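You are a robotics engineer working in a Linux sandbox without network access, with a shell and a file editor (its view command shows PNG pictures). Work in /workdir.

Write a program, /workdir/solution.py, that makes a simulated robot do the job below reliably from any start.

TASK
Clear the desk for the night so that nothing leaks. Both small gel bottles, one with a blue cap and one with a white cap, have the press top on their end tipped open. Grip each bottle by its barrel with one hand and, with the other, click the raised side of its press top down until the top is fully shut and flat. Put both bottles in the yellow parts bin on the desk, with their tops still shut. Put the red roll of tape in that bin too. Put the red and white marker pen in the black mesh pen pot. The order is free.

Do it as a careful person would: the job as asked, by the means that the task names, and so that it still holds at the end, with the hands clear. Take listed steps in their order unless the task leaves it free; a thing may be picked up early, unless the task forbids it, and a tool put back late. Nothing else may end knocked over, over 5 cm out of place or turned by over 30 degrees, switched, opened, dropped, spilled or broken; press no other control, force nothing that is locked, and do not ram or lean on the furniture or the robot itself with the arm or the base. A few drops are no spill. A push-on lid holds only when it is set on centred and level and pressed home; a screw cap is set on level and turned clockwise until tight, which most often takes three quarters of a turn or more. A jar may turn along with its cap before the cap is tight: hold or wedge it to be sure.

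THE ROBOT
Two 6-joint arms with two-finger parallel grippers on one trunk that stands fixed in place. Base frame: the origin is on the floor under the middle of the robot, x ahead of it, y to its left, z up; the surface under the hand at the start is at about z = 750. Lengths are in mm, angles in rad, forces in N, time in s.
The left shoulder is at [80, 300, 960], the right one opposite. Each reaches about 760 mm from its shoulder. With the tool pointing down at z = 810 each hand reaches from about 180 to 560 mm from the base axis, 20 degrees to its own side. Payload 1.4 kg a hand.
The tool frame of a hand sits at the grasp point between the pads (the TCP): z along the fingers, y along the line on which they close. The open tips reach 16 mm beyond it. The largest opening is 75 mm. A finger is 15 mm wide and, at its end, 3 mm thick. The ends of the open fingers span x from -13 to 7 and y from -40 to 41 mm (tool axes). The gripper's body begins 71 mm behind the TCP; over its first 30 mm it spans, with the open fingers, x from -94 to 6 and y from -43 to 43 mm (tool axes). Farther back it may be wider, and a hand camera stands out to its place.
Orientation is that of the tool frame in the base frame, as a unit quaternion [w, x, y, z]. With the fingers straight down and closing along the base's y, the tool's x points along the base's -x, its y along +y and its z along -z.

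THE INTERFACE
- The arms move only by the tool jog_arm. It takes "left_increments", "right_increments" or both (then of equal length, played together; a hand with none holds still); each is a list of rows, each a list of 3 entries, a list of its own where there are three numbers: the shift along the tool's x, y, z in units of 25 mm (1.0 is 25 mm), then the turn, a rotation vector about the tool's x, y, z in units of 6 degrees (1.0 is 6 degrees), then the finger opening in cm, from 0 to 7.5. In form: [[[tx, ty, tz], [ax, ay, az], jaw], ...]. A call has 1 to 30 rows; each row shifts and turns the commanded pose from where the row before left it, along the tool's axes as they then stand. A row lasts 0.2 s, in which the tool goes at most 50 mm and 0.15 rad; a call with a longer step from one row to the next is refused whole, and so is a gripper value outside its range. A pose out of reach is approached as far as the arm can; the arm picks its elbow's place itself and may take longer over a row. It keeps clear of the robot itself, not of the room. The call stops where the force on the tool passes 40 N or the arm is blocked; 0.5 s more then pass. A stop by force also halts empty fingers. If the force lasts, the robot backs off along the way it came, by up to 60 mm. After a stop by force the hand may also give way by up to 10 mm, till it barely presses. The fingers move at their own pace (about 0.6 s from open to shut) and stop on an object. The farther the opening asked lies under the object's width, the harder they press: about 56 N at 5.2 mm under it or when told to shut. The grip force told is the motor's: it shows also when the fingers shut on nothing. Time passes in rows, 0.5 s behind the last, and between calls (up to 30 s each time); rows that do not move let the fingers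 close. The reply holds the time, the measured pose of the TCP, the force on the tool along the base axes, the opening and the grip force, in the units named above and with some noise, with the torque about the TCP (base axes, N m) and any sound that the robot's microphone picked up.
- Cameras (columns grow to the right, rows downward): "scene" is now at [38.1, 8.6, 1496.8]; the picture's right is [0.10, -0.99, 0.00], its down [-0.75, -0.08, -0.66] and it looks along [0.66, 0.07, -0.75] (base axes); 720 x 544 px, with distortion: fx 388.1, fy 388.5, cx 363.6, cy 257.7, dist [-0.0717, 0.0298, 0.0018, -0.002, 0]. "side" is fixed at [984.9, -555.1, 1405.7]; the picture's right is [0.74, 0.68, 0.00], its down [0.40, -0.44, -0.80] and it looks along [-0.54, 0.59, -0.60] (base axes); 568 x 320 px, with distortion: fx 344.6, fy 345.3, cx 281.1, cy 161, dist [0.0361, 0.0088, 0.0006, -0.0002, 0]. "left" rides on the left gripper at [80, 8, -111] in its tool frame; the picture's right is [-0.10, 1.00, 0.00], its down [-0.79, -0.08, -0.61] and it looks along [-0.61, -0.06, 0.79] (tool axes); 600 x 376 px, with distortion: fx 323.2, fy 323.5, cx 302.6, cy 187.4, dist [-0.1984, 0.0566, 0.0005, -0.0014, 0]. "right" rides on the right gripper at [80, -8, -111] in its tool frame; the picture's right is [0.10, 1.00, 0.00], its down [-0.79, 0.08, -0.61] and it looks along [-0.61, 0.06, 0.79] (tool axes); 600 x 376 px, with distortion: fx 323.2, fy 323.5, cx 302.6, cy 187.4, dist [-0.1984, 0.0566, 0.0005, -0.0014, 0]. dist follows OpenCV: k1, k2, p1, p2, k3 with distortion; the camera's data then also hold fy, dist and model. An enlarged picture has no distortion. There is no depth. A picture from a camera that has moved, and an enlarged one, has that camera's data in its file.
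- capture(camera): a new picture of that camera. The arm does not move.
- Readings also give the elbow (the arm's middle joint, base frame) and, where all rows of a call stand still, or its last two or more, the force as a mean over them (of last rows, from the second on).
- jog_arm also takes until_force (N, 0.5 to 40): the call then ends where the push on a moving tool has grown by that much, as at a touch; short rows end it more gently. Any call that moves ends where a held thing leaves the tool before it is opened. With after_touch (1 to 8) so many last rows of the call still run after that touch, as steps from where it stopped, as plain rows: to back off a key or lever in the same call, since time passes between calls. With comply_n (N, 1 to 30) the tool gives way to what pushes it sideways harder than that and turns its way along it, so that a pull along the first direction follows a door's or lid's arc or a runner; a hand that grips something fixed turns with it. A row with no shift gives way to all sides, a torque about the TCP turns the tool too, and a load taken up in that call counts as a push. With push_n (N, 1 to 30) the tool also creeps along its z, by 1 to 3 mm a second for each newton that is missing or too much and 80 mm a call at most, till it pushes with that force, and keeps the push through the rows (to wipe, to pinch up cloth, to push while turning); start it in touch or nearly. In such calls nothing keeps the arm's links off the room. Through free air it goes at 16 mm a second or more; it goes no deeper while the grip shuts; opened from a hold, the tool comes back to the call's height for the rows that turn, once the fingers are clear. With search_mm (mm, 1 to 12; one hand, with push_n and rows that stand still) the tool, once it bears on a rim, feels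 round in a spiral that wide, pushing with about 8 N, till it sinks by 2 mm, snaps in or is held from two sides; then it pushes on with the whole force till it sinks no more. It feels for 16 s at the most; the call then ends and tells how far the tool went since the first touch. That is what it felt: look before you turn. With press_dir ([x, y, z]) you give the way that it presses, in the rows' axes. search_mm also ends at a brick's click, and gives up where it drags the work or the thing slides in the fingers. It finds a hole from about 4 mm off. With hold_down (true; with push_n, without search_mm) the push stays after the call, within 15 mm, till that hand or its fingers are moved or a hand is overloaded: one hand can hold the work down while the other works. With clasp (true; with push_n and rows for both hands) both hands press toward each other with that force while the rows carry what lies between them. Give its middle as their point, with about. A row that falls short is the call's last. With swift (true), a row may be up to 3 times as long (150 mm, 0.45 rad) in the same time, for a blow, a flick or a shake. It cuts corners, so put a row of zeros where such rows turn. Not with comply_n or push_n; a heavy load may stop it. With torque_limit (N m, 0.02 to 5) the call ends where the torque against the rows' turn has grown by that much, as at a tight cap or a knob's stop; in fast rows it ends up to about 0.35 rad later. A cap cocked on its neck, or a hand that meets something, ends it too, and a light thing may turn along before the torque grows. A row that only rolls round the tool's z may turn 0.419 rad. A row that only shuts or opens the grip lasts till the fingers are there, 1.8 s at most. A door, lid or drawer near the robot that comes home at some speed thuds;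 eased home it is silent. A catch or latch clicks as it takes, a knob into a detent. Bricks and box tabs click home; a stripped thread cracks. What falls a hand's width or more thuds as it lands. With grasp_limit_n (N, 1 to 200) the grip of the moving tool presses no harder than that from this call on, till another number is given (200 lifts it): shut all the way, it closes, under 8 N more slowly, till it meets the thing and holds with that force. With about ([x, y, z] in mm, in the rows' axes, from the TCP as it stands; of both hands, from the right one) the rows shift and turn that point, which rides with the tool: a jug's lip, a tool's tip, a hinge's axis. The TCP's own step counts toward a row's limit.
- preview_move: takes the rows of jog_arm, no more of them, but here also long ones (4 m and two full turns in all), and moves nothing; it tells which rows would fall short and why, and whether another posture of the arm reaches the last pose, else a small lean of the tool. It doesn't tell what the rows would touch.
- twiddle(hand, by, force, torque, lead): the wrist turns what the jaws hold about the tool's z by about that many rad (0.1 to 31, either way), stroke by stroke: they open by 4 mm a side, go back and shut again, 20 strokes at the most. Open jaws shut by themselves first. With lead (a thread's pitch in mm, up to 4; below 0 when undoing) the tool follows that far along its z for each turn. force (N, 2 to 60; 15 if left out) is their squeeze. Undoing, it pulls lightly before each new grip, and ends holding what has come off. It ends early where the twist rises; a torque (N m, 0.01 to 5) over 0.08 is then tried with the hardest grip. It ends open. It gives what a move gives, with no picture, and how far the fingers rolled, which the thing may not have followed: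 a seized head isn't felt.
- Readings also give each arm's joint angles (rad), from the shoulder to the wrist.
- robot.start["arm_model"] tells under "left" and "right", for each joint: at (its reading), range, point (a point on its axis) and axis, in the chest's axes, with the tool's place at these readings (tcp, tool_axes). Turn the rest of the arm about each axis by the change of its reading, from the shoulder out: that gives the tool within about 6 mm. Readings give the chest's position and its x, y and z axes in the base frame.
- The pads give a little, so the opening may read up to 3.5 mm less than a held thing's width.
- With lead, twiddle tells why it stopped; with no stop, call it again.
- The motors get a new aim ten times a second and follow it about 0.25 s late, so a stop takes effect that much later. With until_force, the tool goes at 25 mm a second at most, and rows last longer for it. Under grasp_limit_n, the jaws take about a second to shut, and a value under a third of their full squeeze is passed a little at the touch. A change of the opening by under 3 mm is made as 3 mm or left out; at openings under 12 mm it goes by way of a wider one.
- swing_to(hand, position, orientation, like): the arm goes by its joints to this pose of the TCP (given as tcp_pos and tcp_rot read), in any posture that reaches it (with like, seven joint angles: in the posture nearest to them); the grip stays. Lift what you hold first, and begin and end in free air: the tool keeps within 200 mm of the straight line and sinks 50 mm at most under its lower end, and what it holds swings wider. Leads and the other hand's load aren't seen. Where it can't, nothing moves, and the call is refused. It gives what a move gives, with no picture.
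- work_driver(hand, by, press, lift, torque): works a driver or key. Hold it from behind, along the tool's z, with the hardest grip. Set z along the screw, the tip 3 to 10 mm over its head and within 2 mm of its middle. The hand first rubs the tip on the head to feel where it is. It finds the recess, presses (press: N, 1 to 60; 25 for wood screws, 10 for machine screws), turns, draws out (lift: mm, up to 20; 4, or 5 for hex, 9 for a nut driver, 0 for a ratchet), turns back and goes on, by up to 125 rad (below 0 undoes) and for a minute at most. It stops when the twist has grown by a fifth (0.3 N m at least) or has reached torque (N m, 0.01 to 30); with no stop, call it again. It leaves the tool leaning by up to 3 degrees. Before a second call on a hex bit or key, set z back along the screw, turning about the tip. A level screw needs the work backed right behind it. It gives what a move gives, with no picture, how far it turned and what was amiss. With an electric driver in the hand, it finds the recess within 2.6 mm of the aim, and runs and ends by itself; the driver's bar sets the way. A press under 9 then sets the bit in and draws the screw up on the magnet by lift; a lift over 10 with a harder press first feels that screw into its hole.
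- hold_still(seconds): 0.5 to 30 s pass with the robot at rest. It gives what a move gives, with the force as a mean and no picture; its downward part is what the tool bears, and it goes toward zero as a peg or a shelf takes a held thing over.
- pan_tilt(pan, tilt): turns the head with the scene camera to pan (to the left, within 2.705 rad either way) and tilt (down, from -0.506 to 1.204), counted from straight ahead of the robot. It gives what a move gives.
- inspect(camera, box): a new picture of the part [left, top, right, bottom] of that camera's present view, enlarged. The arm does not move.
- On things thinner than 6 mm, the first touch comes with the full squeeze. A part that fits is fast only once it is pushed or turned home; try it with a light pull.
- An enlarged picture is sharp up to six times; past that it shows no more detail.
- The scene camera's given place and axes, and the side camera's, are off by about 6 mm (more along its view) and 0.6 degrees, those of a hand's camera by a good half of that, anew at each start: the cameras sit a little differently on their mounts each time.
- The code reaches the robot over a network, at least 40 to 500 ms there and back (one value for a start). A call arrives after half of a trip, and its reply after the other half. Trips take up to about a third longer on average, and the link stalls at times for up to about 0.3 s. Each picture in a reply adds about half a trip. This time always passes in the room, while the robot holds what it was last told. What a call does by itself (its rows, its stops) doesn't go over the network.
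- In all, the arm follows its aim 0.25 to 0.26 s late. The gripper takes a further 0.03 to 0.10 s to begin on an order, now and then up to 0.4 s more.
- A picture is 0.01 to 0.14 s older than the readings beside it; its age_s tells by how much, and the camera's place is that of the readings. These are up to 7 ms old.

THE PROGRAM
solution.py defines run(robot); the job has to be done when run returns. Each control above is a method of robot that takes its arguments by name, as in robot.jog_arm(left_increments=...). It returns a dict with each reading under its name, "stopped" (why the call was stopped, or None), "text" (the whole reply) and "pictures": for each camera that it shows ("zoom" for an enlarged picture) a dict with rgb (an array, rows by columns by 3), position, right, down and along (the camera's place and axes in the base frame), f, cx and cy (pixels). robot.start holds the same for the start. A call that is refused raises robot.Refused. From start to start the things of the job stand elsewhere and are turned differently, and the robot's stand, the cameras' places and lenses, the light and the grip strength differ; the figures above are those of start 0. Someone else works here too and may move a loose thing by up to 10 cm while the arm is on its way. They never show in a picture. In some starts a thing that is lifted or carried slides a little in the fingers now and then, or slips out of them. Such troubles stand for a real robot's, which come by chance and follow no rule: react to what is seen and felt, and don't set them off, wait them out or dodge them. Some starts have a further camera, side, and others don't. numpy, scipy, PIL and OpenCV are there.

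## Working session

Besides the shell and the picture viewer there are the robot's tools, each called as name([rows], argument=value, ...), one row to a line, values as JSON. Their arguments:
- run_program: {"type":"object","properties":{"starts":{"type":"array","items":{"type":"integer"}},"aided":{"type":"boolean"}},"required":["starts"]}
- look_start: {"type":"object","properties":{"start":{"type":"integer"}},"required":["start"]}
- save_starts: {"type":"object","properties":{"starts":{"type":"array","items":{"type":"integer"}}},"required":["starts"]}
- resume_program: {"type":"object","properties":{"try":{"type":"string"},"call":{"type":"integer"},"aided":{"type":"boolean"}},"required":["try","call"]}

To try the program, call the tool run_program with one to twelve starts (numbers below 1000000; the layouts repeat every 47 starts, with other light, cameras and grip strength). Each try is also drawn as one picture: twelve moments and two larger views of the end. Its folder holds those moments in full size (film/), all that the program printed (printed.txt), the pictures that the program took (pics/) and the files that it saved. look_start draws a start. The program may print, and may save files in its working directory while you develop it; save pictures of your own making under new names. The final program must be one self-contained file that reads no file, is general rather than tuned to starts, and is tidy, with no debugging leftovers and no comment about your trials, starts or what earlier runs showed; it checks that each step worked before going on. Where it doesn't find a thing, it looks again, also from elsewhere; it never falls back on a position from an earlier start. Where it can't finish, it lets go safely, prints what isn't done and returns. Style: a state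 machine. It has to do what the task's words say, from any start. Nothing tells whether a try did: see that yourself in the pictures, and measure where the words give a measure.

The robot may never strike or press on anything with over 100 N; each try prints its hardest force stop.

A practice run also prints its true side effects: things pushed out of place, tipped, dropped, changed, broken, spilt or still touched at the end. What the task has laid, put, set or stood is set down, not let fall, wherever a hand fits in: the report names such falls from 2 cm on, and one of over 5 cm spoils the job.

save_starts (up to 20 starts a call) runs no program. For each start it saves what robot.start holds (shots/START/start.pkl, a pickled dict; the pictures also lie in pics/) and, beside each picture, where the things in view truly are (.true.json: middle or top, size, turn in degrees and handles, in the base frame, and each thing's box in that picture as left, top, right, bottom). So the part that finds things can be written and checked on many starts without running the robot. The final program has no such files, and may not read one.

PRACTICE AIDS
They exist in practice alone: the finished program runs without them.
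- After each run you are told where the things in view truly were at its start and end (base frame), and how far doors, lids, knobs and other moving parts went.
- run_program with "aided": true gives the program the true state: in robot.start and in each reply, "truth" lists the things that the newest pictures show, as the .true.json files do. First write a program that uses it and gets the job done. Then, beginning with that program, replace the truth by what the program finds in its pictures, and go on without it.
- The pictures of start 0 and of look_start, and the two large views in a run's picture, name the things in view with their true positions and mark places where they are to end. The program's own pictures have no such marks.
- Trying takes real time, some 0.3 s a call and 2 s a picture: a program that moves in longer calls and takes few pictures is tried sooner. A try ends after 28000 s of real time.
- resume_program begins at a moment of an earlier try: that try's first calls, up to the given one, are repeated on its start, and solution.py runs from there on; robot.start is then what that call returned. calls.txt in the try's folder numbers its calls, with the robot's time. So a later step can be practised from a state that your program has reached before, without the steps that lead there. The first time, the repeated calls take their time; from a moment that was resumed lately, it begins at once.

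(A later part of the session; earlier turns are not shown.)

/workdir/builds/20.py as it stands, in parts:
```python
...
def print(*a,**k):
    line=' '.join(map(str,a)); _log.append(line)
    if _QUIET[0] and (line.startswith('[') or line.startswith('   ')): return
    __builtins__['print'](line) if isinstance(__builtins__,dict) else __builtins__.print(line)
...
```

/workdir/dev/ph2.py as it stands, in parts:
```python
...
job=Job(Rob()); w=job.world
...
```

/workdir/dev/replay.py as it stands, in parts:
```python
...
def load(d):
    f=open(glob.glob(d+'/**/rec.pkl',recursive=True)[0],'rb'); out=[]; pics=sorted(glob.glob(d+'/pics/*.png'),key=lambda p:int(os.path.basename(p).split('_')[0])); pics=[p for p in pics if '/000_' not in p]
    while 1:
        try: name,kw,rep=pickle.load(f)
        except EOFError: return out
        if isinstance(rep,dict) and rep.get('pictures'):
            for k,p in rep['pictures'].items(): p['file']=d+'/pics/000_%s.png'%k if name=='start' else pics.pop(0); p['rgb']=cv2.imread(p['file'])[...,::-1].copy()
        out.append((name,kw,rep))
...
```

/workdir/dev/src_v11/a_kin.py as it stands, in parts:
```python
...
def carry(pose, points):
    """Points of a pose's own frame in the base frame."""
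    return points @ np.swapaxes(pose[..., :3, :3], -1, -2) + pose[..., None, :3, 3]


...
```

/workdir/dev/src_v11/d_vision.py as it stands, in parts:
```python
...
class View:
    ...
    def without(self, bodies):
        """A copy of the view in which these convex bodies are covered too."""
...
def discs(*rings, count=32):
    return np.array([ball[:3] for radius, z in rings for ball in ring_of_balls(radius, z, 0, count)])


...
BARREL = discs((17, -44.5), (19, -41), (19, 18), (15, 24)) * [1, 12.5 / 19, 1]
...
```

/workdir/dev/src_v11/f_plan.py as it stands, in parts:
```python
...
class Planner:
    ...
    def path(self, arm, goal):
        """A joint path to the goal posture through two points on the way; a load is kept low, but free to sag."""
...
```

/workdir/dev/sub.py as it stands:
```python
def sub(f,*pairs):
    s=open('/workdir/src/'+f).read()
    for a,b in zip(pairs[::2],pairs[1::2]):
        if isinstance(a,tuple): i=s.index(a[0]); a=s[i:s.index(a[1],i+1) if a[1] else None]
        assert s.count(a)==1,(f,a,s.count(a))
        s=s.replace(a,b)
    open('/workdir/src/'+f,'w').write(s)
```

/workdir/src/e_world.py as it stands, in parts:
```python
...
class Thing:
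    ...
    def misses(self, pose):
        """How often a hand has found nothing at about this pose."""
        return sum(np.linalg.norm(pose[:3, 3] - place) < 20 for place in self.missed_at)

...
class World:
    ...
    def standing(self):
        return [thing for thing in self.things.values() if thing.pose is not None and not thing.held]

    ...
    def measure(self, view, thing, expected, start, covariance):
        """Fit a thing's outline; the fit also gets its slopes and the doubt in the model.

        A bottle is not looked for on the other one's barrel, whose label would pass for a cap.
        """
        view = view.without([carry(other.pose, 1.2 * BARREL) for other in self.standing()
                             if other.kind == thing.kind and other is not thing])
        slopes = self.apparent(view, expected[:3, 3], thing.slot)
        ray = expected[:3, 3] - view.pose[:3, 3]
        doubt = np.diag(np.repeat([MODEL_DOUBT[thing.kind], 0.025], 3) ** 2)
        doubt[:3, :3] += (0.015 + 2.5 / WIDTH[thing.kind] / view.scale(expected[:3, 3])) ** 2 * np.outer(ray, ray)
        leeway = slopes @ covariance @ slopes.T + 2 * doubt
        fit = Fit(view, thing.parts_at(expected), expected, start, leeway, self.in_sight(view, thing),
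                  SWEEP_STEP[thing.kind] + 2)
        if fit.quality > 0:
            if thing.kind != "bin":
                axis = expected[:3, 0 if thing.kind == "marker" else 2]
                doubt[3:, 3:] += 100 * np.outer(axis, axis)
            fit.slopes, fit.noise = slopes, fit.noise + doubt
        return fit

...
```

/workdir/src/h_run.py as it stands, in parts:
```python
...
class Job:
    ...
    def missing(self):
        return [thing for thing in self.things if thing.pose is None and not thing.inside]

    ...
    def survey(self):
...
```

```bash
cd /workdir && cat src/h_run.py; cat dev/ph2.py
```

```text
# ------------------------------------------------------------ state machine

HEAD = {"pan": 0.15, "tilt": 0.95}
DESK_QUARTERS = np.array([[450, -170, DESK], [450, 220, DESK], [680, -160, DESK], [680, 200, DESK]])
SURE_OF_LABELS = 0.22
MOST_LOOKS, MOST_SEARCHES, MOST_TROUBLES, MOST_STEPS = 5, 3, 16, 60


class Job:
    """The states of the job; each does one step, checks it and returns the next state."""

    def __init__(self, robot):
        self.robot, self.world = robot, World(robot)
        self.arms, self.things = list(self.world.arms.values()), list(self.world.things.values())
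        self.planner = Planner(self.world)
        self.strategy = Strategy(self.world, self.planner)
        self.plan = self.scene = None
        self.first_views = {}
        self.steps = self.dead_ends = self.gripped_width = 0

    # ---- seeing

    def picture(self, camera, points=None):
        """A view from a camera, enlarged round the points if they are given."""
        if points is None:
            return self.world.view(self.robot.capture(camera=camera)["pictures"][camera], camera)
        whole = self.scene if camera == "scene" else self.world.hand_view(self.world.arms[camera])
        pixels = np.clip(whole.project(points), 0, whole.size)
        half = whole.size * np.clip((np.ptp(pixels, axis=0) / whole.size).max(), 1 / 6, 1) / 2
        middle = np.clip((pixels.min(0) + pixels.max(0)) / 2, half, whole.size - half)
        box = np.r_[middle - half, middle + half].astype(int).tolist()
        return self.world.view(self.robot.inspect(camera=camera, box=box)["pictures"]["zoom"], camera)

    def close_up(self, camera, thing, margin):
        margin += 100 * (thing.kind == "bin")
        return self.picture(camera, thing.pose[:3, 3] + block(*[(-margin, margin)] * 2, (-45, 60)))

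    def overview(self):
        return self.picture("scene", block((190, 860), (-450, 450), (DESK, DESK + 60)))

    def all_in_place(self, view, wanted=None):
        """Learn from a view; the head takes a closer look at whatever is missed, or wanted and hidden."""
        self.world.observe(view)
        if view.camera in self.world.arms:
            self.world.arms[view.camera].upsets += self.world.agreement() < 0
        unseen = {thing: thing.missed for thing in self.world.on_desk()
                  if thing.false_alarms < 2 and (thing.missed or (thing is wanted and not thing.seen))}
        for thing, missed in unseen.items():
            self.world.observe(self.close_up("scene", thing, 150))
            thing.doubted |= thing.missed or (thing is wanted and missed and not thing.seen)
        return not any(thing.doubted for thing in self.things)

    def trace(self, thing):
        """Find a thing again that seems to have moved; what only looks like it is given up once grips keep missing."""
        before = thing.pose
        view = self.close_up("scene", thing, 160)
        self.world.observe(view)
        if self.world.find(view, thing, before[:3, 3], 135):
            if thing.is_container and not thing.touched:
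                thing.home = thing.pose @ inverse(before) @ thing.home
        elif not thing.seen or thing.misses(before) > 2:
            self.world.lose(thing)
        if thing.pose is not None:
            thing.false_alarms = (thing.false_alarms + 1) * (displacement(before, thing.pose)[0] < 8)

    def find_missing(self, view, centre, radius):
        for thing in sorted(self.missing(), key=lambda thing: -WIDTH[thing.kind]):
            if self.world.find(view, thing, centre, radius) and thing.home is None:
                thing.home = thing.pose

    def missing(self):
        return [thing for thing in self.things if thing.pose is None and not thing.inside]

    def unread(self):
        return [bottle for bottle in self.strategy.bottles if bottle in self.world.standing() and not bottle.lying
                and not self.strategy.stowed(bottle) and bottle.readings < 5 and bottle.certainty() < SURE_OF_LABELS]

    # ---- moving

    def travel(self, arm, pose):
        arm.follow(self.planner.path(arm, arm.joints_for(pose)))

    def park(self, arm):
        if arm.load:
            arm.follow(self.planner.path(arm, self.planner.aside(arm)))
        elif arm.miss(park_pose(arm)) > 40:
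            self.travel(arm, park_pose(arm))

    def look_from(self, arm, point, wish=lambda cameras, q: 80 * cameras[:, 2, 2]):
        """Take the open hand to where its camera sees a point, from above unless wish says otherwise."""
        q = self.planner.viewpoint(arm, point, wish)
        arm.jaw = WIDEST_JAW
        arm.follow(self.planner.path(arm, q))

    def look_round(self, arm, postures):
        """Take the hand to where it sees several things, in a posture unlike the given ones."""
        places = np.array([thing.pose[:3, 3] for thing in self.world.on_desk()] + [[*MIDDLE, DESK]])
        weights = np.exp(-np.linalg.norm(places - shoulder(arm.side), axis=1) / 150)

        def wish(cameras, q):
            x, y, z = np.moveaxis(carry(inverse(cameras), places), -1, 0)
            framed = (np.abs(x) < 0.7 * z) & (y > -0.45 * z) & (y < -0.02 * z)
            sameness = sum(np.exp(-(((q - other) / 0.8) ** 2).sum(1) / 2) for other in postures)
            return 60 * sameness - 25 * np.minimum((framed * 350 / np.maximum(z, 300)).sum(1), 3.5)

        self.look_from(arm, np.average(places, 0, weights), wish)

    def nearest_arms(self, point):
        return sorted(self.arms, key=lambda arm: np.linalg.norm(shoulder(arm.side) - point))

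    def check_hold(self):
        arm, hold, thing = self.plan.arm, self.plan.hold, self.plan.thing
        if not hold.least < arm.width < hold.most:
            raise Trouble(f"the {arm.side} hand does not hold the {thing.name}")
        if thing.held and thing.hold is BY_BARREL and arm.width < min(self.gripped_width - 1.0, 2 * CAP_RADIUS + 0.4):
            thing.hold, thing.grip = BY_CAP, thing.grip @ frame(-23 * UP)
            raise Trouble(f"the {thing.name} slid in the {arm.side} hand")

    # ---- states: getting to know the desk

    def survey(self):
        self.first_views = {arm: self.world.view(self.robot.start["pictures"][arm.side], arm.side) for arm in self.arms}
        self.robot.pan_tilt(**HEAD)
        self.scene = self.picture("scene")
        for arm in self.arms:
            arm.relax()
            arm.follow(arm.joints_for(np.array([shifted(arm.pose, 35 * UP), park_pose(arm)])))
        self.find_missing(self.overview(), *WORK_AREA)
        return self.calibrate

    def calibrate(self):
        """Let a hand look at the things from several sides, until they show how its joints are off."""
        arm = next(arm for arm in self.arms if arm.to_calibrate)
        if arm.calibrations:
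            self.world.forget(arm)
        arm.calibrations += 1
        postures, agreed = [arm.first_read], 0
        while agreed < 2 and len(postures) <= MOST_LOOKS:
            self.look_round(arm, postures)
            postures.append(arm.q)
            view = self.picture(arm.side)
            self.world.observe(view, fingers=True)
            agreed += self.world.agreement() > 1
            if self.world.agreement() < 0:
                self.world.forget(arm)
                agreed = 0
            self.find_missing(view, *WORK_AREA)
        arm.upsets = 0
        if arm in self.first_views:
            self.world.observe(self.first_views.pop(arm), fingers=True)
        self.park(arm)
        return self.calibrate if arm.other.to_calibrate else self.review

    def review(self):
        """With both hands out of the way, see whether all is still where it is thought to be."""
        for arm in self.arms:
            self.park(arm)
        view = self.overview()
        self.all_in_place(view)
        for thing in self.things:
            if thing.doubted and thing in self.world.standing():
                self.trace(thing)
            thing.doubted = thing.touched = False
        if not any(thing.handled for thing in self.things):
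            self.world.settle(view)
        return self.choose

    def search(self):
        """Look for missing things with the head, then with the hands from over the bin and the desk."""
        for thing in self.missing():
            thing.searches += 1
        for place in DESK_QUARTERS:
            if self.missing():
                view = self.picture("scene", place + block((-150, 150), (-220, 220), (0, 90)))
                self.world.observe(view)
                self.find_missing(view, place, 240)
        boxes = [thing for thing in self.world.standing() if thing.is_container]
        for box, place in [*((box, box.pose[:3, 3]) for box in boxes), *((None, place) for place in DESK_QUARTERS)]:
            if self.missing():
                arm = self.nearest_arms(place)[0]
                self.look_from(arm, place)
                view = self.picture(arm.side)
                self.world.observe(view)
                self.find_missing(view, place, 280)
                for thing in self.missing():
                    if box and box is self.strategy.goal(thing) and self.world.glimpse(view, thing, box):
                        thing.inside = box
                self.park(arm)
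        return self.review

    def read_labels(self):
        """Look at a bottle from the side; its back label marks the raised side of the top."""
        bottle = self.unread()[0]
        bottle.readings += 1
        if bottle.readings == 1:
            return self.choose if self.all_in_place(self.close_up("scene", bottle, 40)) else self.review
        barrel = bottle.pose[:3, 3] + np.outer([-25, 0], UP)
        arm = self.nearest_arms(barrel[1])[bottle.readings == 4]

        def wish(cameras, q):
            way = unit(cameras[:, :3, 3] - barrel[1])
            hidden = np.mean([self.world.hidden(bottle, np.tile(point, (len(q), 1)), way) for point in barrel], 0)
            again = sum(np.exp(4 * (way @ other - 1)) for other in bottle.read_from)
            return 200 * hidden + 60 * again - 90 * np.abs(way @ bottle.pose[:3, 1]) + 60 * way[:, 2]

        self.look_from(arm, barrel[1], wish)
        view = self.close_up(arm.side, bottle, 60)
        bottle.read_from.append(unit(view.pose[:3, 3] - barrel[1]))
        self.all_in_place(view, bottle)
        return self.review

    # ---- states: choosing

    def choose(self):
        self.plan = None
        self.steps += 1
        if self.steps > MOST_STEPS or not self.strategy.left_to_do():
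            return self.finish
        if not any(arm.load for arm in self.arms):
            if any(arm.to_calibrate for arm in self.arms):
                return self.calibrate
            if any(thing.searches < MOST_SEARCHES for thing in self.missing()):
                return self.search
            if self.unread():
                return self.read_labels
        self.plan = self.strategy.next_plan()
        if self.plan:
            self.dead_ends = 0
            return self.transport if self.plan.thing.held else self.approach
        self.dead_ends += 1
        self.strategy.loosen()
        return self.choose if self.dead_ends < 3 else self.finish

    # ---- states: taking hold

    def approach(self):
        """Bring the hand close, and correct the grip by what its camera sees."""
        plan, thing, arm = self.plan, self.plan.thing, self.plan.arm
        planned = thing.pose
        arm.jaw = plan.hold.open
        self.travel(arm, plan.before)
        if not self.all_in_place(self.picture(arm.side), thing):
            return self.review
        shift, turn = displacement(planned, thing.pose)
        if shift > 15 or turn > (0.4 if plan.hold in (BY_FACES, BY_BARREL) else np.inf if thing.is_round else 0.2):
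            return self.review
        change = frame(thing.pose[:3, 3] - planned[:3, 3]) if thing.is_round else thing.pose @ inverse(planned)
        self.plan = plan._replace(take=change @ plan.take, before=change @ plan.before)
        return self.grip

    def grip(self):
        plan, thing, arm = self.plan, self.plan.thing, self.plan.arm
        arm.glide(plan.before)
        arm.glide(shifted(plan.take, 26 * unit(plan.before[:3, 3] - plan.take[:3, 3])), 2.0)
        thing.touched, thing.false_alarms = True, 0
        thing.failed_grips.append((arm, plan.hold))
        self.world.put(thing, thing.pose, 2.0, 0.02)
        if arm.glide(plan.take, 1.8, 10, free=False) > 8:
            self.world.doubt_arm(arm, 3 * ARM_DRIFT)
            raise Trouble(f"the {arm.side} hand did not get to the {thing.name}")
        if thing.is_container:
            arm.fingers(0, SLOW_SQUEEZE)
        arm.fingers(0, plan.hold.squeeze)
        if arm.width < plan.hold.least:
            thing.touched = False
            thing.missed_at.append(thing.pose[:3, 3])
        self.check_hold()
        thing.missed_at, thing.failed_grips, self.gripped_width = [], [], arm.width
        if isinstance(plan, Station):
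            return self.press
        thing.handled += 1
        if isinstance(plan, Slide):
            return self.slide
        arm.load, thing.held, thing.inside = thing, True, None
        thing.hold, thing.grip = plan.hold, inverse(arm.pose) @ thing.pose
        thing.grip[1, 3] = (inverse(plan.take) @ thing.pose)[1, 3]
        arm.glide(shifted(arm.pose, 28 * UP), stride=16, free=False)
        return self.transport

    # ---- states: carrying and sliding

    def transport(self):
        """Carry the thing to above its spot, and correct the spot by what the hand's camera sees."""
        plan, thing, arm, container = self.plan, self.plan.thing, self.plan.arm, self.plan.spot.container
        self.check_hold()
        arm.follow(self.planner.path(arm, self.planner.overhead(plan)))
        self.check_hold()
        planned = container and container.pose
        if not self.all_in_place(self.picture(arm.side), container):
            return self.review
        rest = container.pose @ inverse(planned) @ plan.rest if container else plan.rest
        put = rest @ inverse(thing.grip)
        self.plan = plan._replace(rest=rest, put=put, above=put @ inverse(plan.put) @ plan.above)
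        return self.set_down if self.planner.fits(self.plan) else self.choose

    def set_down(self):
        plan, thing, arm, container = self.plan, self.plan.thing, self.plan.arm, self.plan.spot.container
        if container:
            container.touched = True
        arm.glide(plan.above, 2.5)
        arm.glide(shifted(plan.put, 14 * unit(plan.above[:3, 3] - plan.put[:3, 3])), 2.5)
        self.check_hold()
        arm.glide(shifted(plan.put, -1.5 * UP), 4.0, 9, free=False)
        rest = arm.pose @ thing.grip
        arm.fingers(plan.hold.free)
        arm.load = None
        self.world.set_down(thing, rest, container)
        arm.glide(shifted(arm.pose, 24 * unit(plan.above[:3, 3] - plan.put[:3, 3])), stride=13, free=False)
        arm.glide(plan.above, stride=40)
        return self.confirm

    def confirm(self):
        """See that the thing has stayed where it was put."""
        thing, container = self.plan.thing, self.plan.spot.container

        def shows(view):
            self.world.observe(view)
            return thing.seen or bool(container and self.world.glimpse(view, thing, container))

        if not shows(self.picture(self.plan.arm.side)):
            self.park(self.plan.arm)
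            if not shows(self.close_up("scene", thing, 100)):
                self.world.lose(thing)
        return self.review

    def slide(self):
        plan, thing, arm = self.plan, self.plan.thing, self.plan.arm
        grip = inverse(plan.hand[0]) @ plan.track[0]
        try:
            arm.haul(plan.hand[1:])
            self.check_hold()
        finally:
            pose = arm.pose @ grip
            self.world.put(thing, resting(thing.kind, yaw_of(pose), pose[:3, 3]), 8.0, 0.08)
            thing.stops.append(thing.pose)
        arm.relax()
        arm.fingers(plan.hold.free)
        arm.glide(shifted(arm.pose, plan.before[:3, 3] - plan.take[:3, 3]), stride=16, free=False)
        return self.review

    # ---- states: shutting a bottle

    def press(self):
        """One hand holds the barrel; the other clicks the top."""
        plan, bottle, holder, presser = self.plan, self.plan.thing, self.plan.arm, self.plan.arm.other
        across = unit(holder.pose[:3, 1] * [1, 1, 0])
        centred = shifted(bottle.pose, across * (across @ (holder.pose[:3, 3] - bottle.pose[:3, 3])))
        self.world.put(bottle, centred, 2.0, 0.02)

        def over(height, lever=PRESS_LEVERS[0]):
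            stand = frame(bottle.pose[:3, 3], centred[:3, :3])
            return shifted(self.planner.press_pose(stand, plan.turn, lever), height * UP)

        presser.jaw = 0.0
        self.travel(presser, over(45))
        for lever in PRESS_LEVERS:
            presser.glide(over(26))
            if presser.jaw:
                presser.fingers(0)
            self.world.observe(self.close_up(presser.side, bottle, 50))
            presser.glide(over(15, lever), 2.5)
            self.check_hold()
            bottle.shut = presser.press(over(0, lever))
            if bottle.shut:
                return self.let_go
        bottle.votes, bottle.readings = 0 * bottle.votes, 1
        bottle.failed_at.append((holder, bottle.pose[:3, 3]))
        self.let_go()
        raise Trouble(f"the top of the {bottle.name} did not click")

    def let_go(self):
        holder, presser = self.plan.arm, self.plan.arm.other
        presser.glide(shifted(presser.pose, 40 * UP), stride=21, free=False)
        self.park(presser)
        holder.fingers(self.plan.hold.free)
        holder.glide(self.plan.before, stride=16, free=False)
        return self.review

    # ---- states: trouble and the end

    def back_off(self):
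        """Open each hand that carries nothing, and take both away from what they are near."""
        for arm in sorted(self.arms, key=lambda arm: -arm.pose[2, 3]):
            thing = arm.load
            if thing and not thing.hold.least < arm.width < thing.hold.most:
                arm.load = None
                self.world.lose(thing)
            if arm.pose[2, 3] < DESK + 160:
                arm.relax()
                if not arm.load:
                    arm.fingers(max(arm.jaw, arm.width + 16))
            for _ in range(3):
                if arm.balls(arm.q, arm.width)[:, 2].min() < DESK + 135:
                    arm.glide(self.planner.escape(arm), stride=16, free=False)
            self.park(arm)

    def recover(self):
        """Start over from what is seen."""
        self.back_off()
        if self.plan:
            self.plan.arm.upsets += 1
            self.plan.thing.doubted = not self.plan.thing.inside
        self.plan = None
        return self.review if self.scene else self.survey

    def finish(self):
        """Set down what is still held, clear the hands, and tell what is not done."""
        with suppress(Trouble, self.robot.Refused):
            self.back_off()
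            for arm in [arm for arm in self.arms if arm.load]:
                anywhere = OnDesk(self.world, lambda poses: 0.1 * distance_from(MIDDLE, poses))
                self.plan = self.planner.move(arm, arm.load, arm.load.hold, anywhere, 3)
                self.travel(arm, self.plan.above)
                self.set_down()
                self.park(arm)
        for task in self.strategy.left_to_do():
            print("not done:", task)


def run(robot):
    job = Job(robot)
    state, troubles = job.survey, 0
    while state:
        try:
            state = state()
        except (Trouble, robot.Refused) as trouble:
            print("trouble:", trouble)
            troubles += 1
            state = job.recover if troubles < MOST_TROUBLES else job.finish
# feed the pictures of a hook-free try to the job, moves being faked: ph2.py runs/X n
import sys,glob,json,os,pickle; sys.path.insert(0,'/workdir/dev')
import cv2, numpy as np
d=sys.argv[1]; ns={}
for f in sorted(glob.glob('/workdir/src/*.py')): exec(compile(open(f).read(),f,'exec'),ns)
import replay as R
start=R.load('runs/049_start174')[0][2]
files=[f for f in sorted(glob.glob(d+'/pics/*.png')) if '/000_' not in f][:int(sys.argv[2])]
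class Rob:
    Refused=ValueError
    def pan_tilt(s,**k): pass
Rob.start=start
Job,Arm=ns['Job'],ns['Arm']
job=Job(Rob()); w=job.world
def parked(arm): arm.read=ns['joints_for'](arm.side,ns['park_pose'](arm))
Arm.relax=Arm.follow=lambda s,*a: None
Job.park=lambda s,arm: parked(arm); Job.look_round=lambda s,*a: None; Job.look_from=lambda s,*a,**k: None
def picture(s,camera,points=None):
    f=files.pop(0); p=json.load(open(f[:-3]+'json')); p['rgb']=cv2.imread(f)[...,::-1].copy()
    cam='scene' if p['position'][2]>1400 else camera
    if (p['position'][2]>1400)!=(camera=='scene'): print('DIVERGED',f,camera); sys.exit()
    if cam!='scene':
        a=w.arms[cam]; a.read=ns['joints_for'](cam,ns['View'](p,cam).read@ns['inverse'](a.mount))
    print('   pic',os.path.basename(f),cam); return w.view(p,cam)
Job.picture=picture
for a in job.arms: parked(a)
show=lambda: ' '.join('%s:%s%s'%(t.name[:2],'?' if t.pose is None else t.pose[:2,3].round().astype(int),'s' if t.seen else 'M' if t.missed else '') for t in job.things)
ob=ns['World'].observe; fi=ns['World'].find
def observe(s,v,**k):
    r=ob(s,v,**k); print('     ',show()); return r
def find(s,v,t,c,r):
    ok=fi(s,v,t,c,r); print('      find',t.name,ok,show()); return ok
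ns['World'].observe=observe; ns['World'].find=find
st=job.survey
if len(sys.argv)>3:
    print(st.__name__); st=st(); wh=w.things['white bottle']; wh.pose=wh.home=ns['resting']('bottle',0,np.array([601,-156,0.]))
while files:
    print(st.__name__); st=st()
```

```bash
cd /workdir && grep -n "BARREL\b" src/*.py | head -20; grep -n "def without" -A14 src/d_vision.py; grep -n "^class Fit" -A75 src/d_vision.py; cat dev/replay.py | head -60
```

```text
src/d_vision.py:136:BARREL = discs((17, -44.5), (19, -41), (19, 18), (15, 24)) * [1, 12.5 / 19, 1]
src/d_vision.py:137:WHOLE_BOTTLE = [(BARREL, "pale"), (discs((CAP_RADIUS, 20), (CAP_RADIUS, CAP_TOP)), "pale")]
src/e_world.py:282:        view = view.without([carry(other.pose, 1.2 * BARREL) for other in self.standing()
src/f_plan.py:13:BY_BARREL = Hold("barrel", 50.0, 38.0, 15.0, 19.0, 31.0)
src/f_plan.py:34:        return [BY_CAP, BY_FLANKS] if thing.lying else [BY_BARREL, BY_CAP]
src/h_run.py:117:        if thing.held and thing.hold is BY_BARREL and arm.width < min(self.gripped_width - 1.0, 2 * CAP_RADIUS + 0.4):
src/h_run.py:247:        if shift > 15 or turn > (0.4 if plan.hold in (BY_FACES, BY_BARREL) else np.inf if thing.is_round else 0.2):
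93:    def without(self, bodies):
94-        """A copy of the view in which these convex bodies are covered too."""
95-        view = copy.copy(self)
96-        view.open = self.open.copy()
97-        for points in bodies:
98-            view.cover(points)
99-        return view
100-
101-
102-def discs(*rings, count=32):
103-    return np.array([ball[:3] for radius, z in rings for ball in ring_of_balls(radius, z, 0, count)])
104-
105-
106-def rod(*rings):
107-    return discs(*rings)[:, [2, 0, 1]]
201:class Fit:
202-    """A model's outline fitted to a picture.
203-
204-    twist is the measured change from the expected pose and noise its covariance. share tells how
205-    much of the outline is in sight, quality how much of that lies on an edge of the right colour,
206-    and blended how much of it is lost against a background of the same colour.
207-    """
208-
209-    def __init__(self, view, parts, expected, start, leeway, in_sight, slack=5.0):
210-        self.pose, self.quality, self.share, self.blended = start, 0.0, 0.0, 0.0
211-        scale = view.scale(start[:3, 3])
212-        stiffness = np.linalg.inv(leeway)
213-        twist = twist_between(expected, start)
214-        for reach in np.maximum(np.array([1, 0.6, 0.35, 0.2]) * slack * scale, 2.5):
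215-            spots, normals, colours = outline(view, parts, self.pose)
216-            points = carry(self.pose, spots)
217-            pixels = view.project(points)
218-            offset, contrast, amount = nearest_edges(view, pixels, normals, colours, int(reach + 0.5))
219-            seen = in_sight(points, pixels)
220-            edges = pixels + normals * offset[:, None]
221-            trust = np.where(seen & (contrast > 0.25) & view.shows(edges), np.minimum(contrast, 0.7) / 0.7, 0)
222-            self.share = seen.mean()
223-            self.blended = (seen & (contrast <= 0.25) & (amount > 0.6)).sum() / max(seen.sum(), 1)
224-            if np.count_nonzero(trust) < 8:
225-                return
226-            for _ in range(3):
227-                points = carry(self.pose, spots)
228-                pixels = view.project(points)
229-                error = ((edges - pixels) * normals).sum(1)
230-                drift = view.project(points[:, None] + 0.1 * np.eye(3)) - pixels[:, None]
231-                slope = (drift * normals[:, None]).sum(-1) / 0.1
232-                slope = np.c_[slope, np.cross(points - self.pose[:3, 3], slope)]
233-                weight = trust / (1 + (error / max(reach / 3, 0.6 * scale)) ** 2)
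234-                weight = weight * 25 / len(spots) / max(0.7, 0.3 * scale) ** 2
235-                information, pull = (slope.T * weight) @ slope, (slope.T * weight) @ (error + slope @ twist)
236-                twist = np.linalg.solve(information + stiffness, pull)
237-                self.pose = nudged(expected, twist)
238-        self.quality = ((trust > 0) & (np.abs(error) < max(1.3, 1.3 * scale))).sum() / seen.sum()
239-        vague = np.diag(np.repeat([1 / 200 ** 2, 1 / 2 ** 2], 3))
240-        self.noise = np.linalg.inv(information + vague)
241-        self.twist = self.noise @ (pull + vague @ twist)
242-
243-    @property
244-    def matches(self):
245-        return self.share > 0.25 and self.quality > max(0.3, min(0.5, 0.75 - self.blended))
246-
247-    @property
248-    def telling(self):
249-        """Whether the picture could have confirmed the model."""
250-        return self.share > 0.55 and (self.matches or self.quality + self.blended < 0.65)
251-
252-
253-def outline_score(view, points, across, colours):
254-    """For sets of outline points, how clearly their colours end there; across leads from a point to the outside."""
255-    inner, outer = view.project(points - across), view.project(points + across)
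256-    seen = view.shows(inner) & view.shows(outer)
257-    contrast = np.zeros(seen.shape)
258-    for colour in set(colours):
259-        i, image = colours == colour, view.colours[colour]
260-        contrast[:, i] = view.sample(image, inner[:, i], 0) - view.sample(image, outer[:, i], 0)
261-    return (contrast * seen).sum(1) / (0.8 * seen.sum(1) + 0.2 * seen.shape[1])
262-
263-
264-def sweep(view, parts_at, postures, centre, radius, step):
265-    """Slide a model, in each of its postures, over the desk; returns (score, pose), best first."""
266-    tiles = int(np.ceil(2 * radius / (140.0 if view.camera == "scene" else 70.0)))
267-    tile = 2 * radius / tiles
268-    cells = np.linspace(-tile / 2, tile / 2, int(tile / step) + 2)
269-    shifts = block(cells, cells, [0])
270-    middles = (np.arange(tiles) - (tiles - 1) / 2) * tile
271-    found = []
272-    for middle in block(centre[0] + middles, centre[1] + middles, [0]):
273-        best = (0.0, None)
274-        for pose in shifted(np.array(postures), middle):
275-            parts = parts_at(pose)
276-            keys = carry(pose, parts[0][0]).mean(0) + shifts
# replay a recorded try offline: python3 dev/replay.py runs/NNN_startS [own]  (own: use the try's own source)
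import sys,pickle,glob,os,numpy as np,cv2
def load(d):
    f=open(glob.glob(d+'/**/rec.pkl',recursive=True)[0],'rb'); out=[]; pics=sorted(glob.glob(d+'/pics/*.png'),key=lambda p:int(os.path.basename(p).split('_')[0])); pics=[p for p in pics if '/000_' not in p]
    while 1:
        try: name,kw,rep=pickle.load(f)
        except EOFError: return out
        if isinstance(rep,dict) and rep.get('pictures'):
            for k,p in rep['pictures'].items(): p['file']=d+'/pics/000_%s.png'%k if name=='start' else pics.pop(0); p['rgb']=cv2.imread(p['file'])[...,::-1].copy()
        out.append((name,kw,rep))
class End(BaseException): pass
class Replay:
    replay=1
    class Refused(Exception): pass
    def __init__(s,d,upto=10**9): s.log=load(d); s.start=s.log[0][2]; s.i=0; s.upto=upto
    def __getattr__(s,name):
        def call(**kw):
            s.i+=1
            if s.i>=len(s.log) or s.i>s.upto: raise End('end at %d'%s.i)
            n,k,rep=s.log[s.i]
            if n!=name: raise End('diverged at %d: %s, was %s'%(s.i,name,n))
            if isinstance(rep,str): raise s.Refused(rep)
            return rep
        return call
def replay(d,upto=10**9,src=None,pre=None):
    """returns (namespace, job)"""
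    ns={}
    if src: exec(compile(open(src).read(),src,'exec'),ns)
    else:
        for f in sorted(glob.glob('/workdir/src/*.py'))+['/workdir/dev/hook.py']: exec(compile(open(f).read(),f,'exec'),ns)
    init=ns['Job'].__init__
    def keep(self,r): init(self,r); ns['job']=self
    ns['Job'].__init__=keep
    if pre: pre(ns)
    try: ns['run'](Replay(d,upto))
    except End as e: print(e)
    return ns,ns['job']
if __name__=='__main__': replay(sys.argv[1],src=sys.argv[2] if len(sys.argv)>2 else None)
```

```bash
cd /workdir && cat > /tmp/e1.py <<'EOF'
exec(open('/workdir/dev/sub.py').read())
sub('e_world.py', '''        A bottle is not looked for on the other one's barrel, whose label would pass for a cap.
        """
        view = view.without([carry(other.pose, 1.2 * BARREL) for other in self.standing()
                             if other.kind == thing.kind and other is not thing])
''', '''        The white cap is not looked for on the blue bottle's barrel, whose pale label would pass for it.
        """
        blue = self.things["blue bottle"]
        if thing.name == "white bottle" and blue in self.standing():
            view = view.without([carry(blue.pose, 1.2 * BARREL)])
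''')
EOF
python3 /tmp/e1.py; grep -n "^OUTLINES" -A12 src/d_vision.py; OMP_NUM_THREADS=1 timeout 500 python3 dev/ph2.py runs/048_start174 24 force
```

```text
138:OUTLINES = {
139-    "blue bottle": [(CAP, "blue")],
140-    "white bottle": [(CAP, "white")],
141-    "tape": [(discs((31, -9.5), (31, 9.5)), "red")],
142-    "marker": [(rod((9, 20), (9, 62), (7, 67.5)), "red"), (rod((8.5, -59), (8.5, 17)), "white"),
143-               (rod((8.5, -67.5), (8.5, -59)), "red")],
144-    "pot": [(discs((40, -49), (40, -43)), "mesh"), (discs((40, 45), (40, 49)), "mesh")],
145-    "bin": [(bin_wall(((66 * s, 69 * s), (-114, 114)), ((70 * s, 73 * s), (-117, 117), [62.5])), "yellow")
146-            for s in (1, -1)]
147-    + [(bin_wall(((-69, 69), (111, 114)), ((-73, 73), (114, 117), [62.5])), "yellow"),
148-       (bin_wall(((-69, 69), (-111, -114)), ((-71, 71), (-112, -115), [3])), "yellow"),
149-       (block((-69, 69), (-114, 114), (-62.5, -58)), "yellow")],
150-}
survey
   pic 002_scene.png scene
   pic 010_zoom.png scene
      find bin True bl:? wh:? ta:? ma:? po:? bi:[835 317]
      find pot True bl:? wh:? ta:? ma:? po:[573 283] bi:[827 314]
      find tape True bl:? wh:? ta:[462 160] ma:? po:[573 283] bi:[826 314]
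      find marker True bl:? wh:? ta:[462 160] ma:[526  38] po:[573 283] bi:[826 315]
      find blue bottle False bl:? wh:? ta:[462 160] ma:[526  38] po:[573 283] bi:[826 315]
      find white bottle True bl:? wh:[455  26] ta:[462 160] ma:[526  38] po:[573 283] bi:[826 314]
calibrate
   pic 014_left.png left
      bl:? wh:[ 605 -156]M ta:[466 160]s ma:[530  38]s po:[577 284]s bi:[830 316]s
      find blue bottle True bl:[425 223] wh:[ 605 -156]M ta:[466 160]s ma:[530  37]s po:[577 283]s bi:[831 315]s
   pic 019_left.png left
      bl:[423 225]M wh:[ 602 -152] ta:[463 163]s ma:[527  42]s po:[573 286] bi:[825 319]
   pic 023_left.png left
      bl:[423 226]M wh:[ 602 -152]M ta:[463 163]s ma:[527  42]s po:[573 287] bi:[824 320]
   pic 028_left.png left
      bl:[424 224]M wh:[ 600 -155] ta:[462 161]s ma:[524  39]s po:[573 283]s bi:[824 313]s
      bl:[419 225]M wh:[ 598 -152] ta:[458 163]s ma:[522  42]s po:[568 286]s bi:[812 316]
calibrate
   pic 035_right.png right
      bl:[420 225] wh:[ 599 -152] ta:[459 163]s ma:[523  42]s po:[568 286]s bi:[813 318]
   pic 039_right.png right
      bl:[420 225]M wh:[ 599 -152] ta:[458 163]s ma:[522  42]s po:[568 286]s bi:[813 317]s
      bl:[419 225] wh:[ 598 -153]M ta:[458 162] ma:[521  41]s po:[568 285] bi:[812 315]
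review
   pic 043_zoom.png scene
      bl:[420 225]M wh:[ 598 -152]s ta:[458 162]s ma:[521  40]s po:[569 285]s bi:[815 314]s
   pic 044_zoom.png scene
      bl:[420 225]M wh:[ 598 -152] ta:[458 162]s ma:[521  40]s po:[569 285]s bi:[815 314]
   pic 045_zoom.png scene
      bl:[420 225] wh:[ 598 -151]s ta:[458 162] ma:[521  40]s po:[569 285] bi:[816 315]
      find blue bottle False bl:[420 225] wh:[ 598 -151]s ta:[458 162] ma:[521  40]s po:[569 285] bi:[816 315]
choose
search
   pic 046_zoom.png scene
      bl:? wh:[ 598 -151] ta:[458 162]s ma:[521  40]s po:[569 285]s bi:[815 315]
      find blue bottle False bl:? wh:[ 598 -151] ta:[458 162]s ma:[521  40]s po:[569 285]s bi:[815 315]
   pic 047_zoom.png scene
      bl:? wh:[ 597 -151]s ta:[458 162] ma:[522  40]s po:[569 285] bi:[816 315]
      find blue bottle False bl:? wh:[ 597 -151]s ta:[458 162] ma:[522  40]s po:[569 285] bi:[816 315]
   pic 049_zoom.png scene
      bl:? wh:[ 597 -151] ta:[458 162]s ma:[521  40]s po:[569 285]s bi:[815 315]
      find blue bottle False bl:? wh:[ 597 -151] ta:[458 162]s ma:[521  40]s po:[569 285]s bi:[815 315]
   pic 050_zoom.png scene
      bl:? wh:[ 597 -151]s ta:[458 162] ma:[522  40]s po:[569 285] bi:[816 315]
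      find blue bottle False bl:? wh:[ 597 -151]s ta:[458 162] ma:[522  40]s po:[569 285] bi:[816 315]
DIVERGED runs/048_start174/pics/052_zoom.png left
```

```bash
cd /workdir && ls runs/048_start174 | head; ls runs/048_start174/pics | head -50 | tr '\n' ' '; grep -i -m5 "blue" -r runs/048_start174/*.txt runs/049_start174/*.txt 2>/dev/null | cut -c1-300 | head; python3 - <<'EOF'
import sys; sys.path.insert(0,'dev')
import replay as R
s=R.load('runs/049_start174')[0][2]
for t in s['truth']: print(t)
EOF
```

```text
calls.txt
film
film.png
pics
printed.txt
solution.py
000_left.json 000_left.png 000_right.json 000_right.png 000_scene.json 000_scene.png 000_side.json 000_side.png 002_scene.json 002_scene.png 010_zoom.json 010_zoom.png 014_left.json 014_left.png 019_left.json 019_left.png 023_left.json 023_left.png 028_left.json 028_left.png 035_right.json 035_right.png 039_right.json 039_right.png 043_zoom.json 043_zoom.png 044_zoom.json 044_zoom.png 045_zoom.json 045_zoom.png 046_zoom.json 046_zoom.png 047_zoom.json 047_zoom.png 049_zoom.json 049_zoom.png 050_zoom.json 050_zoom.png 052_zoom.json 052_zoom.png 053_zoom.json 053_zoom.png 058_zoom.json 058_zoom.png 059_zoom.json 059_zoom.png 063_zoom.json 063_zoom.png 066_zoom.json 066_zoom.png runs/049_start174/log.txt:[216-216 t341 cpu14] choose Move right barrel blue bottle cost 70 at [ 663.7 -170.6] -> OnDesk [382.5  12.5 794.5]
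runs/049_start174/log.txt:[247-247 t395 cpu6] choose Station right faces blue bottle cost 26 at [384.3   8.9]
runs/049_start174/log.txt:[284-284 t450 cpu3] choose Move left barrel blue bottle cost 48 at [382.1   8. ] -> InBin [705.2 118.2 798.5]
{'name': 'hand gel bottle', 'centre': [663.0, -167.0, 794.0], 'size': [38.0, 25.0, 89.0], 'yaw': 67.0, 'tilt': 0, 'foot_top_z': [750.0, 839.0]}
{'name': 'blue press top', 'centre': [663.0, -167.0, 850.0], 'handles': [[670.0, -170.0, 849.0]], 'moves': 'turns', 'axis': [0.39, 0.92, 0.0], 'pivot': [663.0, -167.0, 849.0], 'now': 20.0, 'shut_open': [0.0, 20.0]}
{'name': 'parts bin', 'centre': [826.0, 315.0, 812.0], 'size': [150.0, 235.0, 125.0], 'yaw': -154.0, 'tilt': 0, 'foot_top_z': [750.0, 875.0], 'handles': [[775.0, 418.0, 815.0]]}
{'name': 'nearly empty gel bottle', 'centre': [455.0, 28.0, 794.0], 'size': [38.0, 25.0, 89.0], 'yaw': -127.0, 'tilt': 0, 'foot_top_z': [750.0, 839.0]}
{'name': 'white press top', 'centre': [455.0, 28.0, 850.0], 'handles': [[449.0, 32.0, 849.0]], 'moves': 'turns', 'axis': [-0.61, -0.79, 0.0], 'pivot': [455.0, 28.0, 849.0], 'now': 20.0, 'shut_open': [0.0, 20.0]}
{'name': 'insulating tape', 'centre': [461.0, 161.0, 759.0], 'size': [62.0, 62.0, 19.0], 'yaw': 88.0, 'tilt': 0, 'foot_top_z': [750.0, 769.0]}
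{'name': 'marker pen', 'centre': [525.0, 41.0, 759.0], 'size': [135.0, 20.0, 18.0], 'yaw': 138.0, 'tilt': 0, 'foot_top_z': [750.0, 768.0]}
{'name': 'pen pot', 'centre': [573.0, 284.0, 799.0], 'size': [80.0, 80.0, 98.0], 'yaw': -154.0, 'tilt': 0, 'foot_top_z': [750.0, 848.0]}
{'name': 'rechargeable battery', 'centre': [324.0, 436.0, 778.0], 'size': [14.0, 14.0, 50.0], 'yaw': 140.0, 'tilt': 0, 'foot_top_z': [753.0, 803.0]}
{'name': 'rechargeable battery', 'centre': [349.0, 461.0, 778.0], 'size': [14.0, 14.0, 50.0], 'yaw': 29.0, 'tilt': 0, 'foot_top_z': [753.0, 803.0]}
{'name': 'rechargeable battery', 'centre': [298.0, 461.0, 778.0], 'size': [14.0, 14.0, 50.0], 'yaw': 103.0, 'tilt': 0, 'foot_top_z': [753.0, 803.0]}
{'name': 'rechargeable battery', 'centre': [324.0, 486.0, 778.0], 'size': [14.0, 14.0, 50.0], 'yaw': -8.0, 'tilt': 0, 'foot_top_z': [753.0, 803.0]}
{'name': 'battery rack', 'centre': [311.0, 474.0, 761.0], 'size': [108.0, 70.0, 22.0], 'yaw': -45.0, 'tilt': 0, 'foot_top_z': [750.0, 772.0]}
{'name': 'test button', 'centre': [407.0, 527.0, 786.0], 'handles': [[407.0, 527.0, 788.0]], 'moves': 'slides', 'axis': [0.0, 0.0, -1.0], 'now': -0.0, 'shut_open': [0.0, 2.0]}
{'name': 'rechargeable battery', 'centre': [273.0, 486.0, 778.0], 'size': [14.0, 14.0, 50.0], 'yaw': 66.0, 'tilt': 0, 'foot_top_z': [753.0, 803.0]}
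{'name': 'battery tester', 'centre': [429.0, 549.0, 779.0], 'size': [42.0, 97.0, 58.0], 'yaw': -45.0, 'tilt': 0, 'foot_top_z': [750.0, 808.0]}
```

```bash
cd /workdir && cat > dev/ph3.py <<'EOF'
# phantom white cap on the blue barrel: is it still "seen" once the blue bottle is known?
import sys; sys.argv=['x','runs/048_start174','2']
src=open('/workdir/dev/ph2.py').read().split('st=job.survey')[0]
exec(src)
job.survey()
wh,bl=w.things['white bottle'],w.things['blue bottle']
for name in ['043_zoom','045_zoom','047_zoom','050_zoom','052_zoom','053_zoom']:
    f='runs/048_start174/pics/%s.png'%name
    p=json.load(open(f[:-3]+'json')); p['rgb']=cv2.imread(f)[...,::-1].copy()
    if p['position'][2]<1400: print(name,'hand'); continue
    v=w.view(p,'scene')
    for known in (0,1):
      for yaw in ((0,) if not known else (67,157)):
        wh.pose=ns['resting']('bottle',0,np.array([598,-152,0.]))
        bl.pose=ns['resting']('bottle',np.radians(yaw),np.array([661,-165,0.])) if known else None
        cov=w.covariance.copy(); cov[wh.slot,wh.slot]=np.diag([4,4,.1])**2
        fit=w.measure(v,wh,wh.pose,wh.pose,cov)
        print(name,known,yaw,'q %.2f share %.2f'%(fit.quality,fit.share),fit.matches,fit.telling)
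EOF
OMP_NUM_THREADS=1 python3 dev/ph3.py
```

```text
   pic 002_scene.png scene
   pic 010_zoom.png scene
      find bin True bl:? wh:? ta:? ma:? po:? bi:[835 317]
      find pot True bl:? wh:? ta:? ma:? po:[573 283] bi:[827 314]
      find tape True bl:? wh:? ta:[462 160] ma:? po:[573 283] bi:[826 314]
      find marker True bl:? wh:? ta:[462 160] ma:[526  38] po:[573 283] bi:[826 315]
      find blue bottle False bl:? wh:? ta:[462 160] ma:[526  38] po:[573 283] bi:[826 315]
      find white bottle True bl:? wh:[455  26] ta:[462 160] ma:[526  38] po:[573 283] bi:[826 314]
043_zoom 0 0 q 0.79 share 1.00 True True
043_zoom 1 67 q 0.00 share 0.00 False False
043_zoom 1 157 q 0.54 share 0.32 True False
045_zoom 0 0 q 0.71 share 1.00 True True
045_zoom 1 67 q 0.00 share 0.00 False False
045_zoom 1 157 q 0.83 share 0.32 True False
047_zoom 0 0 q 0.69 share 1.00 True True
047_zoom 1 67 q 0.00 share 0.00 False False
047_zoom 1 157 q 0.87 share 0.32 True False
050_zoom 0 0 q 0.67 share 1.00 True True
050_zoom 1 67 q 0.00 share 0.00 False False
050_zoom 1 157 q 0.90 share 0.33 True False
052_zoom 0 0 q 0.79 share 1.00 True True
052_zoom 1 67 q 0.00 share 0.00 False False
052_zoom 1 157 q 0.00 share 0.00 False False
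053_zoom 0 0 q 0.61 share 1.00 True True
053_zoom 1 67 q 0.00 share 0.00 False False
053_zoom 1 157 q 0.76 share 0.37 True False
```

```bash
cd /workdir && cat > /tmp/e2.py <<'EOF'
exec(open('/workdir/dev/sub.py').read())
sub('e_world.py', '''carry(blue.pose, 1.2 * BARREL)''', '''carry(blue.pose, BARREL_AT_ANY_TURN)''')
sub('d_vision.py', '''WHOLE_BOTTLE = [''', '''BARREL_AT_ANY_TURN = discs((21, -44.5), (21, 24))
WHOLE_BOTTLE = [''')
EOF
python3 /tmp/e2.py; OMP_NUM_THREADS=1 python3 dev/ph3.py | grep "zoom [01]"; diff -r dev/src_v11 src
```

```text
043_zoom 0 0 q 0.79 share 1.00 True True
043_zoom 1 67 q 0.00 share 0.00 False False
043_zoom 1 157 q 0.00 share 0.00 False False
045_zoom 0 0 q 0.71 share 1.00 True True
045_zoom 1 67 q 0.00 share 0.00 False False
045_zoom 1 157 q 0.00 share 0.00 False False
047_zoom 0 0 q 0.69 share 1.00 True True
047_zoom 1 67 q 0.00 share 0.00 False False
047_zoom 1 157 q 0.00 share 0.00 False False
050_zoom 0 0 q 0.67 share 1.00 True True
050_zoom 1 67 q 0.00 share 0.00 False False
050_zoom 1 157 q 0.00 share 0.00 False False
052_zoom 0 0 q 0.79 share 1.00 True True
052_zoom 1 67 q 0.00 share 0.00 False False
052_zoom 1 157 q 0.00 share 0.00 False False
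053_zoom 0 0 q 0.61 share 1.00 True True
053_zoom 1 67 q 0.00 share 0.00 False False
053_zoom 1 157 q 0.00 share 0.00 False False
diff -r dev/src_v11/d_vision.py src/d_vision.py
136a137
> BARREL_AT_ANY_TURN = discs((21, -44.5), (21, 24))
diff -r dev/src_v11/e_world.py src/e_world.py
278c278,284
<         """Fit a thing's outline; the fit also gets its slopes and the doubt in the model."""
---
>         """Fit a thing's outline; the fit also gets its slopes and the doubt in the model.
> 
>         The white cap is not looked for on the blue bottle's barrel, whose pale label would pass for it.
>         """
>         blue = self.things["blue bottle"]
>         if thing.name == "white bottle" and blue in self.standing():
>             view = view.without([carry(blue.pose, BARREL_AT_ANY_TURN)])
diff -r dev/src_v11/h_run.py src/h_run.py
56c56
<         """Find a thing again that seems to have moved."""
---
>         """Find a thing again that seems to have moved; what only looks like it is given up once grips keep missing."""
63c63
<         elif not thing.seen:
---
>         elif not thing.seen or thing.misses(before) > 2:
```

```bash
cd /workdir && cat > /tmp/e3.py <<'EOF'
exec(open('/workdir/dev/sub.py').read())
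sub('e_world.py', '''        The white cap is not looked for on the blue bottle's barrel, whose pale label would pass for it.
''', '''        The head does not look for the white cap on the blue bottle's barrel, whose pale label would pass for it.
''', '''        if thing.name == "white bottle" and blue in self.standing():''', '''        if view.camera == "scene" and thing.name == "white bottle" and blue in self.standing():''')
sub('h_run.py', '''"""Find a thing again that seems to have moved; what only looks like it is given up once grips keep missing."""''',
 '''"""Find a thing again that seems to have moved; a look-alike is given up once grips keep missing it."""''')
EOF
python3 /tmp/e3.py; OMP_NUM_THREADS=1 python3 dev/ph3.py | grep "zoom [01]" | head -3; ./mk.sh final; python3 dev/names.py solution.py; cp solution.py dev/final21.py; diff dev/final14.py solution.py
```

```text
043_zoom 0 0 q 0.79 share 1.00 True True
043_zoom 1 67 q 0.00 share 0.00 False False
043_zoom 1 157 q 0.00 share 0.00 False False
built builds/21.py
undefined: set()
unknown attributes: {'capture', 'inspect', 'swing_to', 'pan_tilt', '_replace', 'start', 'stop', 'jog_arm', 'Refused'}
unused: ['run']
long lines: []
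646a647
> BARREL_AT_ANY_TURN = discs((21, -44.5), (21, 24))
1120c1121,1127
<         """Fit a thing's outline; the fit also gets its slopes and the doubt in the model."""
---
>         """Fit a thing's outline; the fit also gets its slopes and the doubt in the model.
> 
>         The head does not look for the white cap on the blue bottle's barrel, whose pale label would pass for it.
>         """
>         blue = self.things["blue bottle"]
>         if view.camera == "scene" and thing.name == "white bottle" and blue in self.standing():
>             view = view.without([carry(blue.pose, BARREL_AT_ANY_TURN)])
2075c2082
<         """Find a thing again that seems to have moved."""
---
>         """Find a thing again that seems to have moved; a look-alike is given up once grips keep missing it."""
2082c2089
<         elif not thing.seen:
---
>         elif not thing.seen or thing.misses(before) > 2:
```

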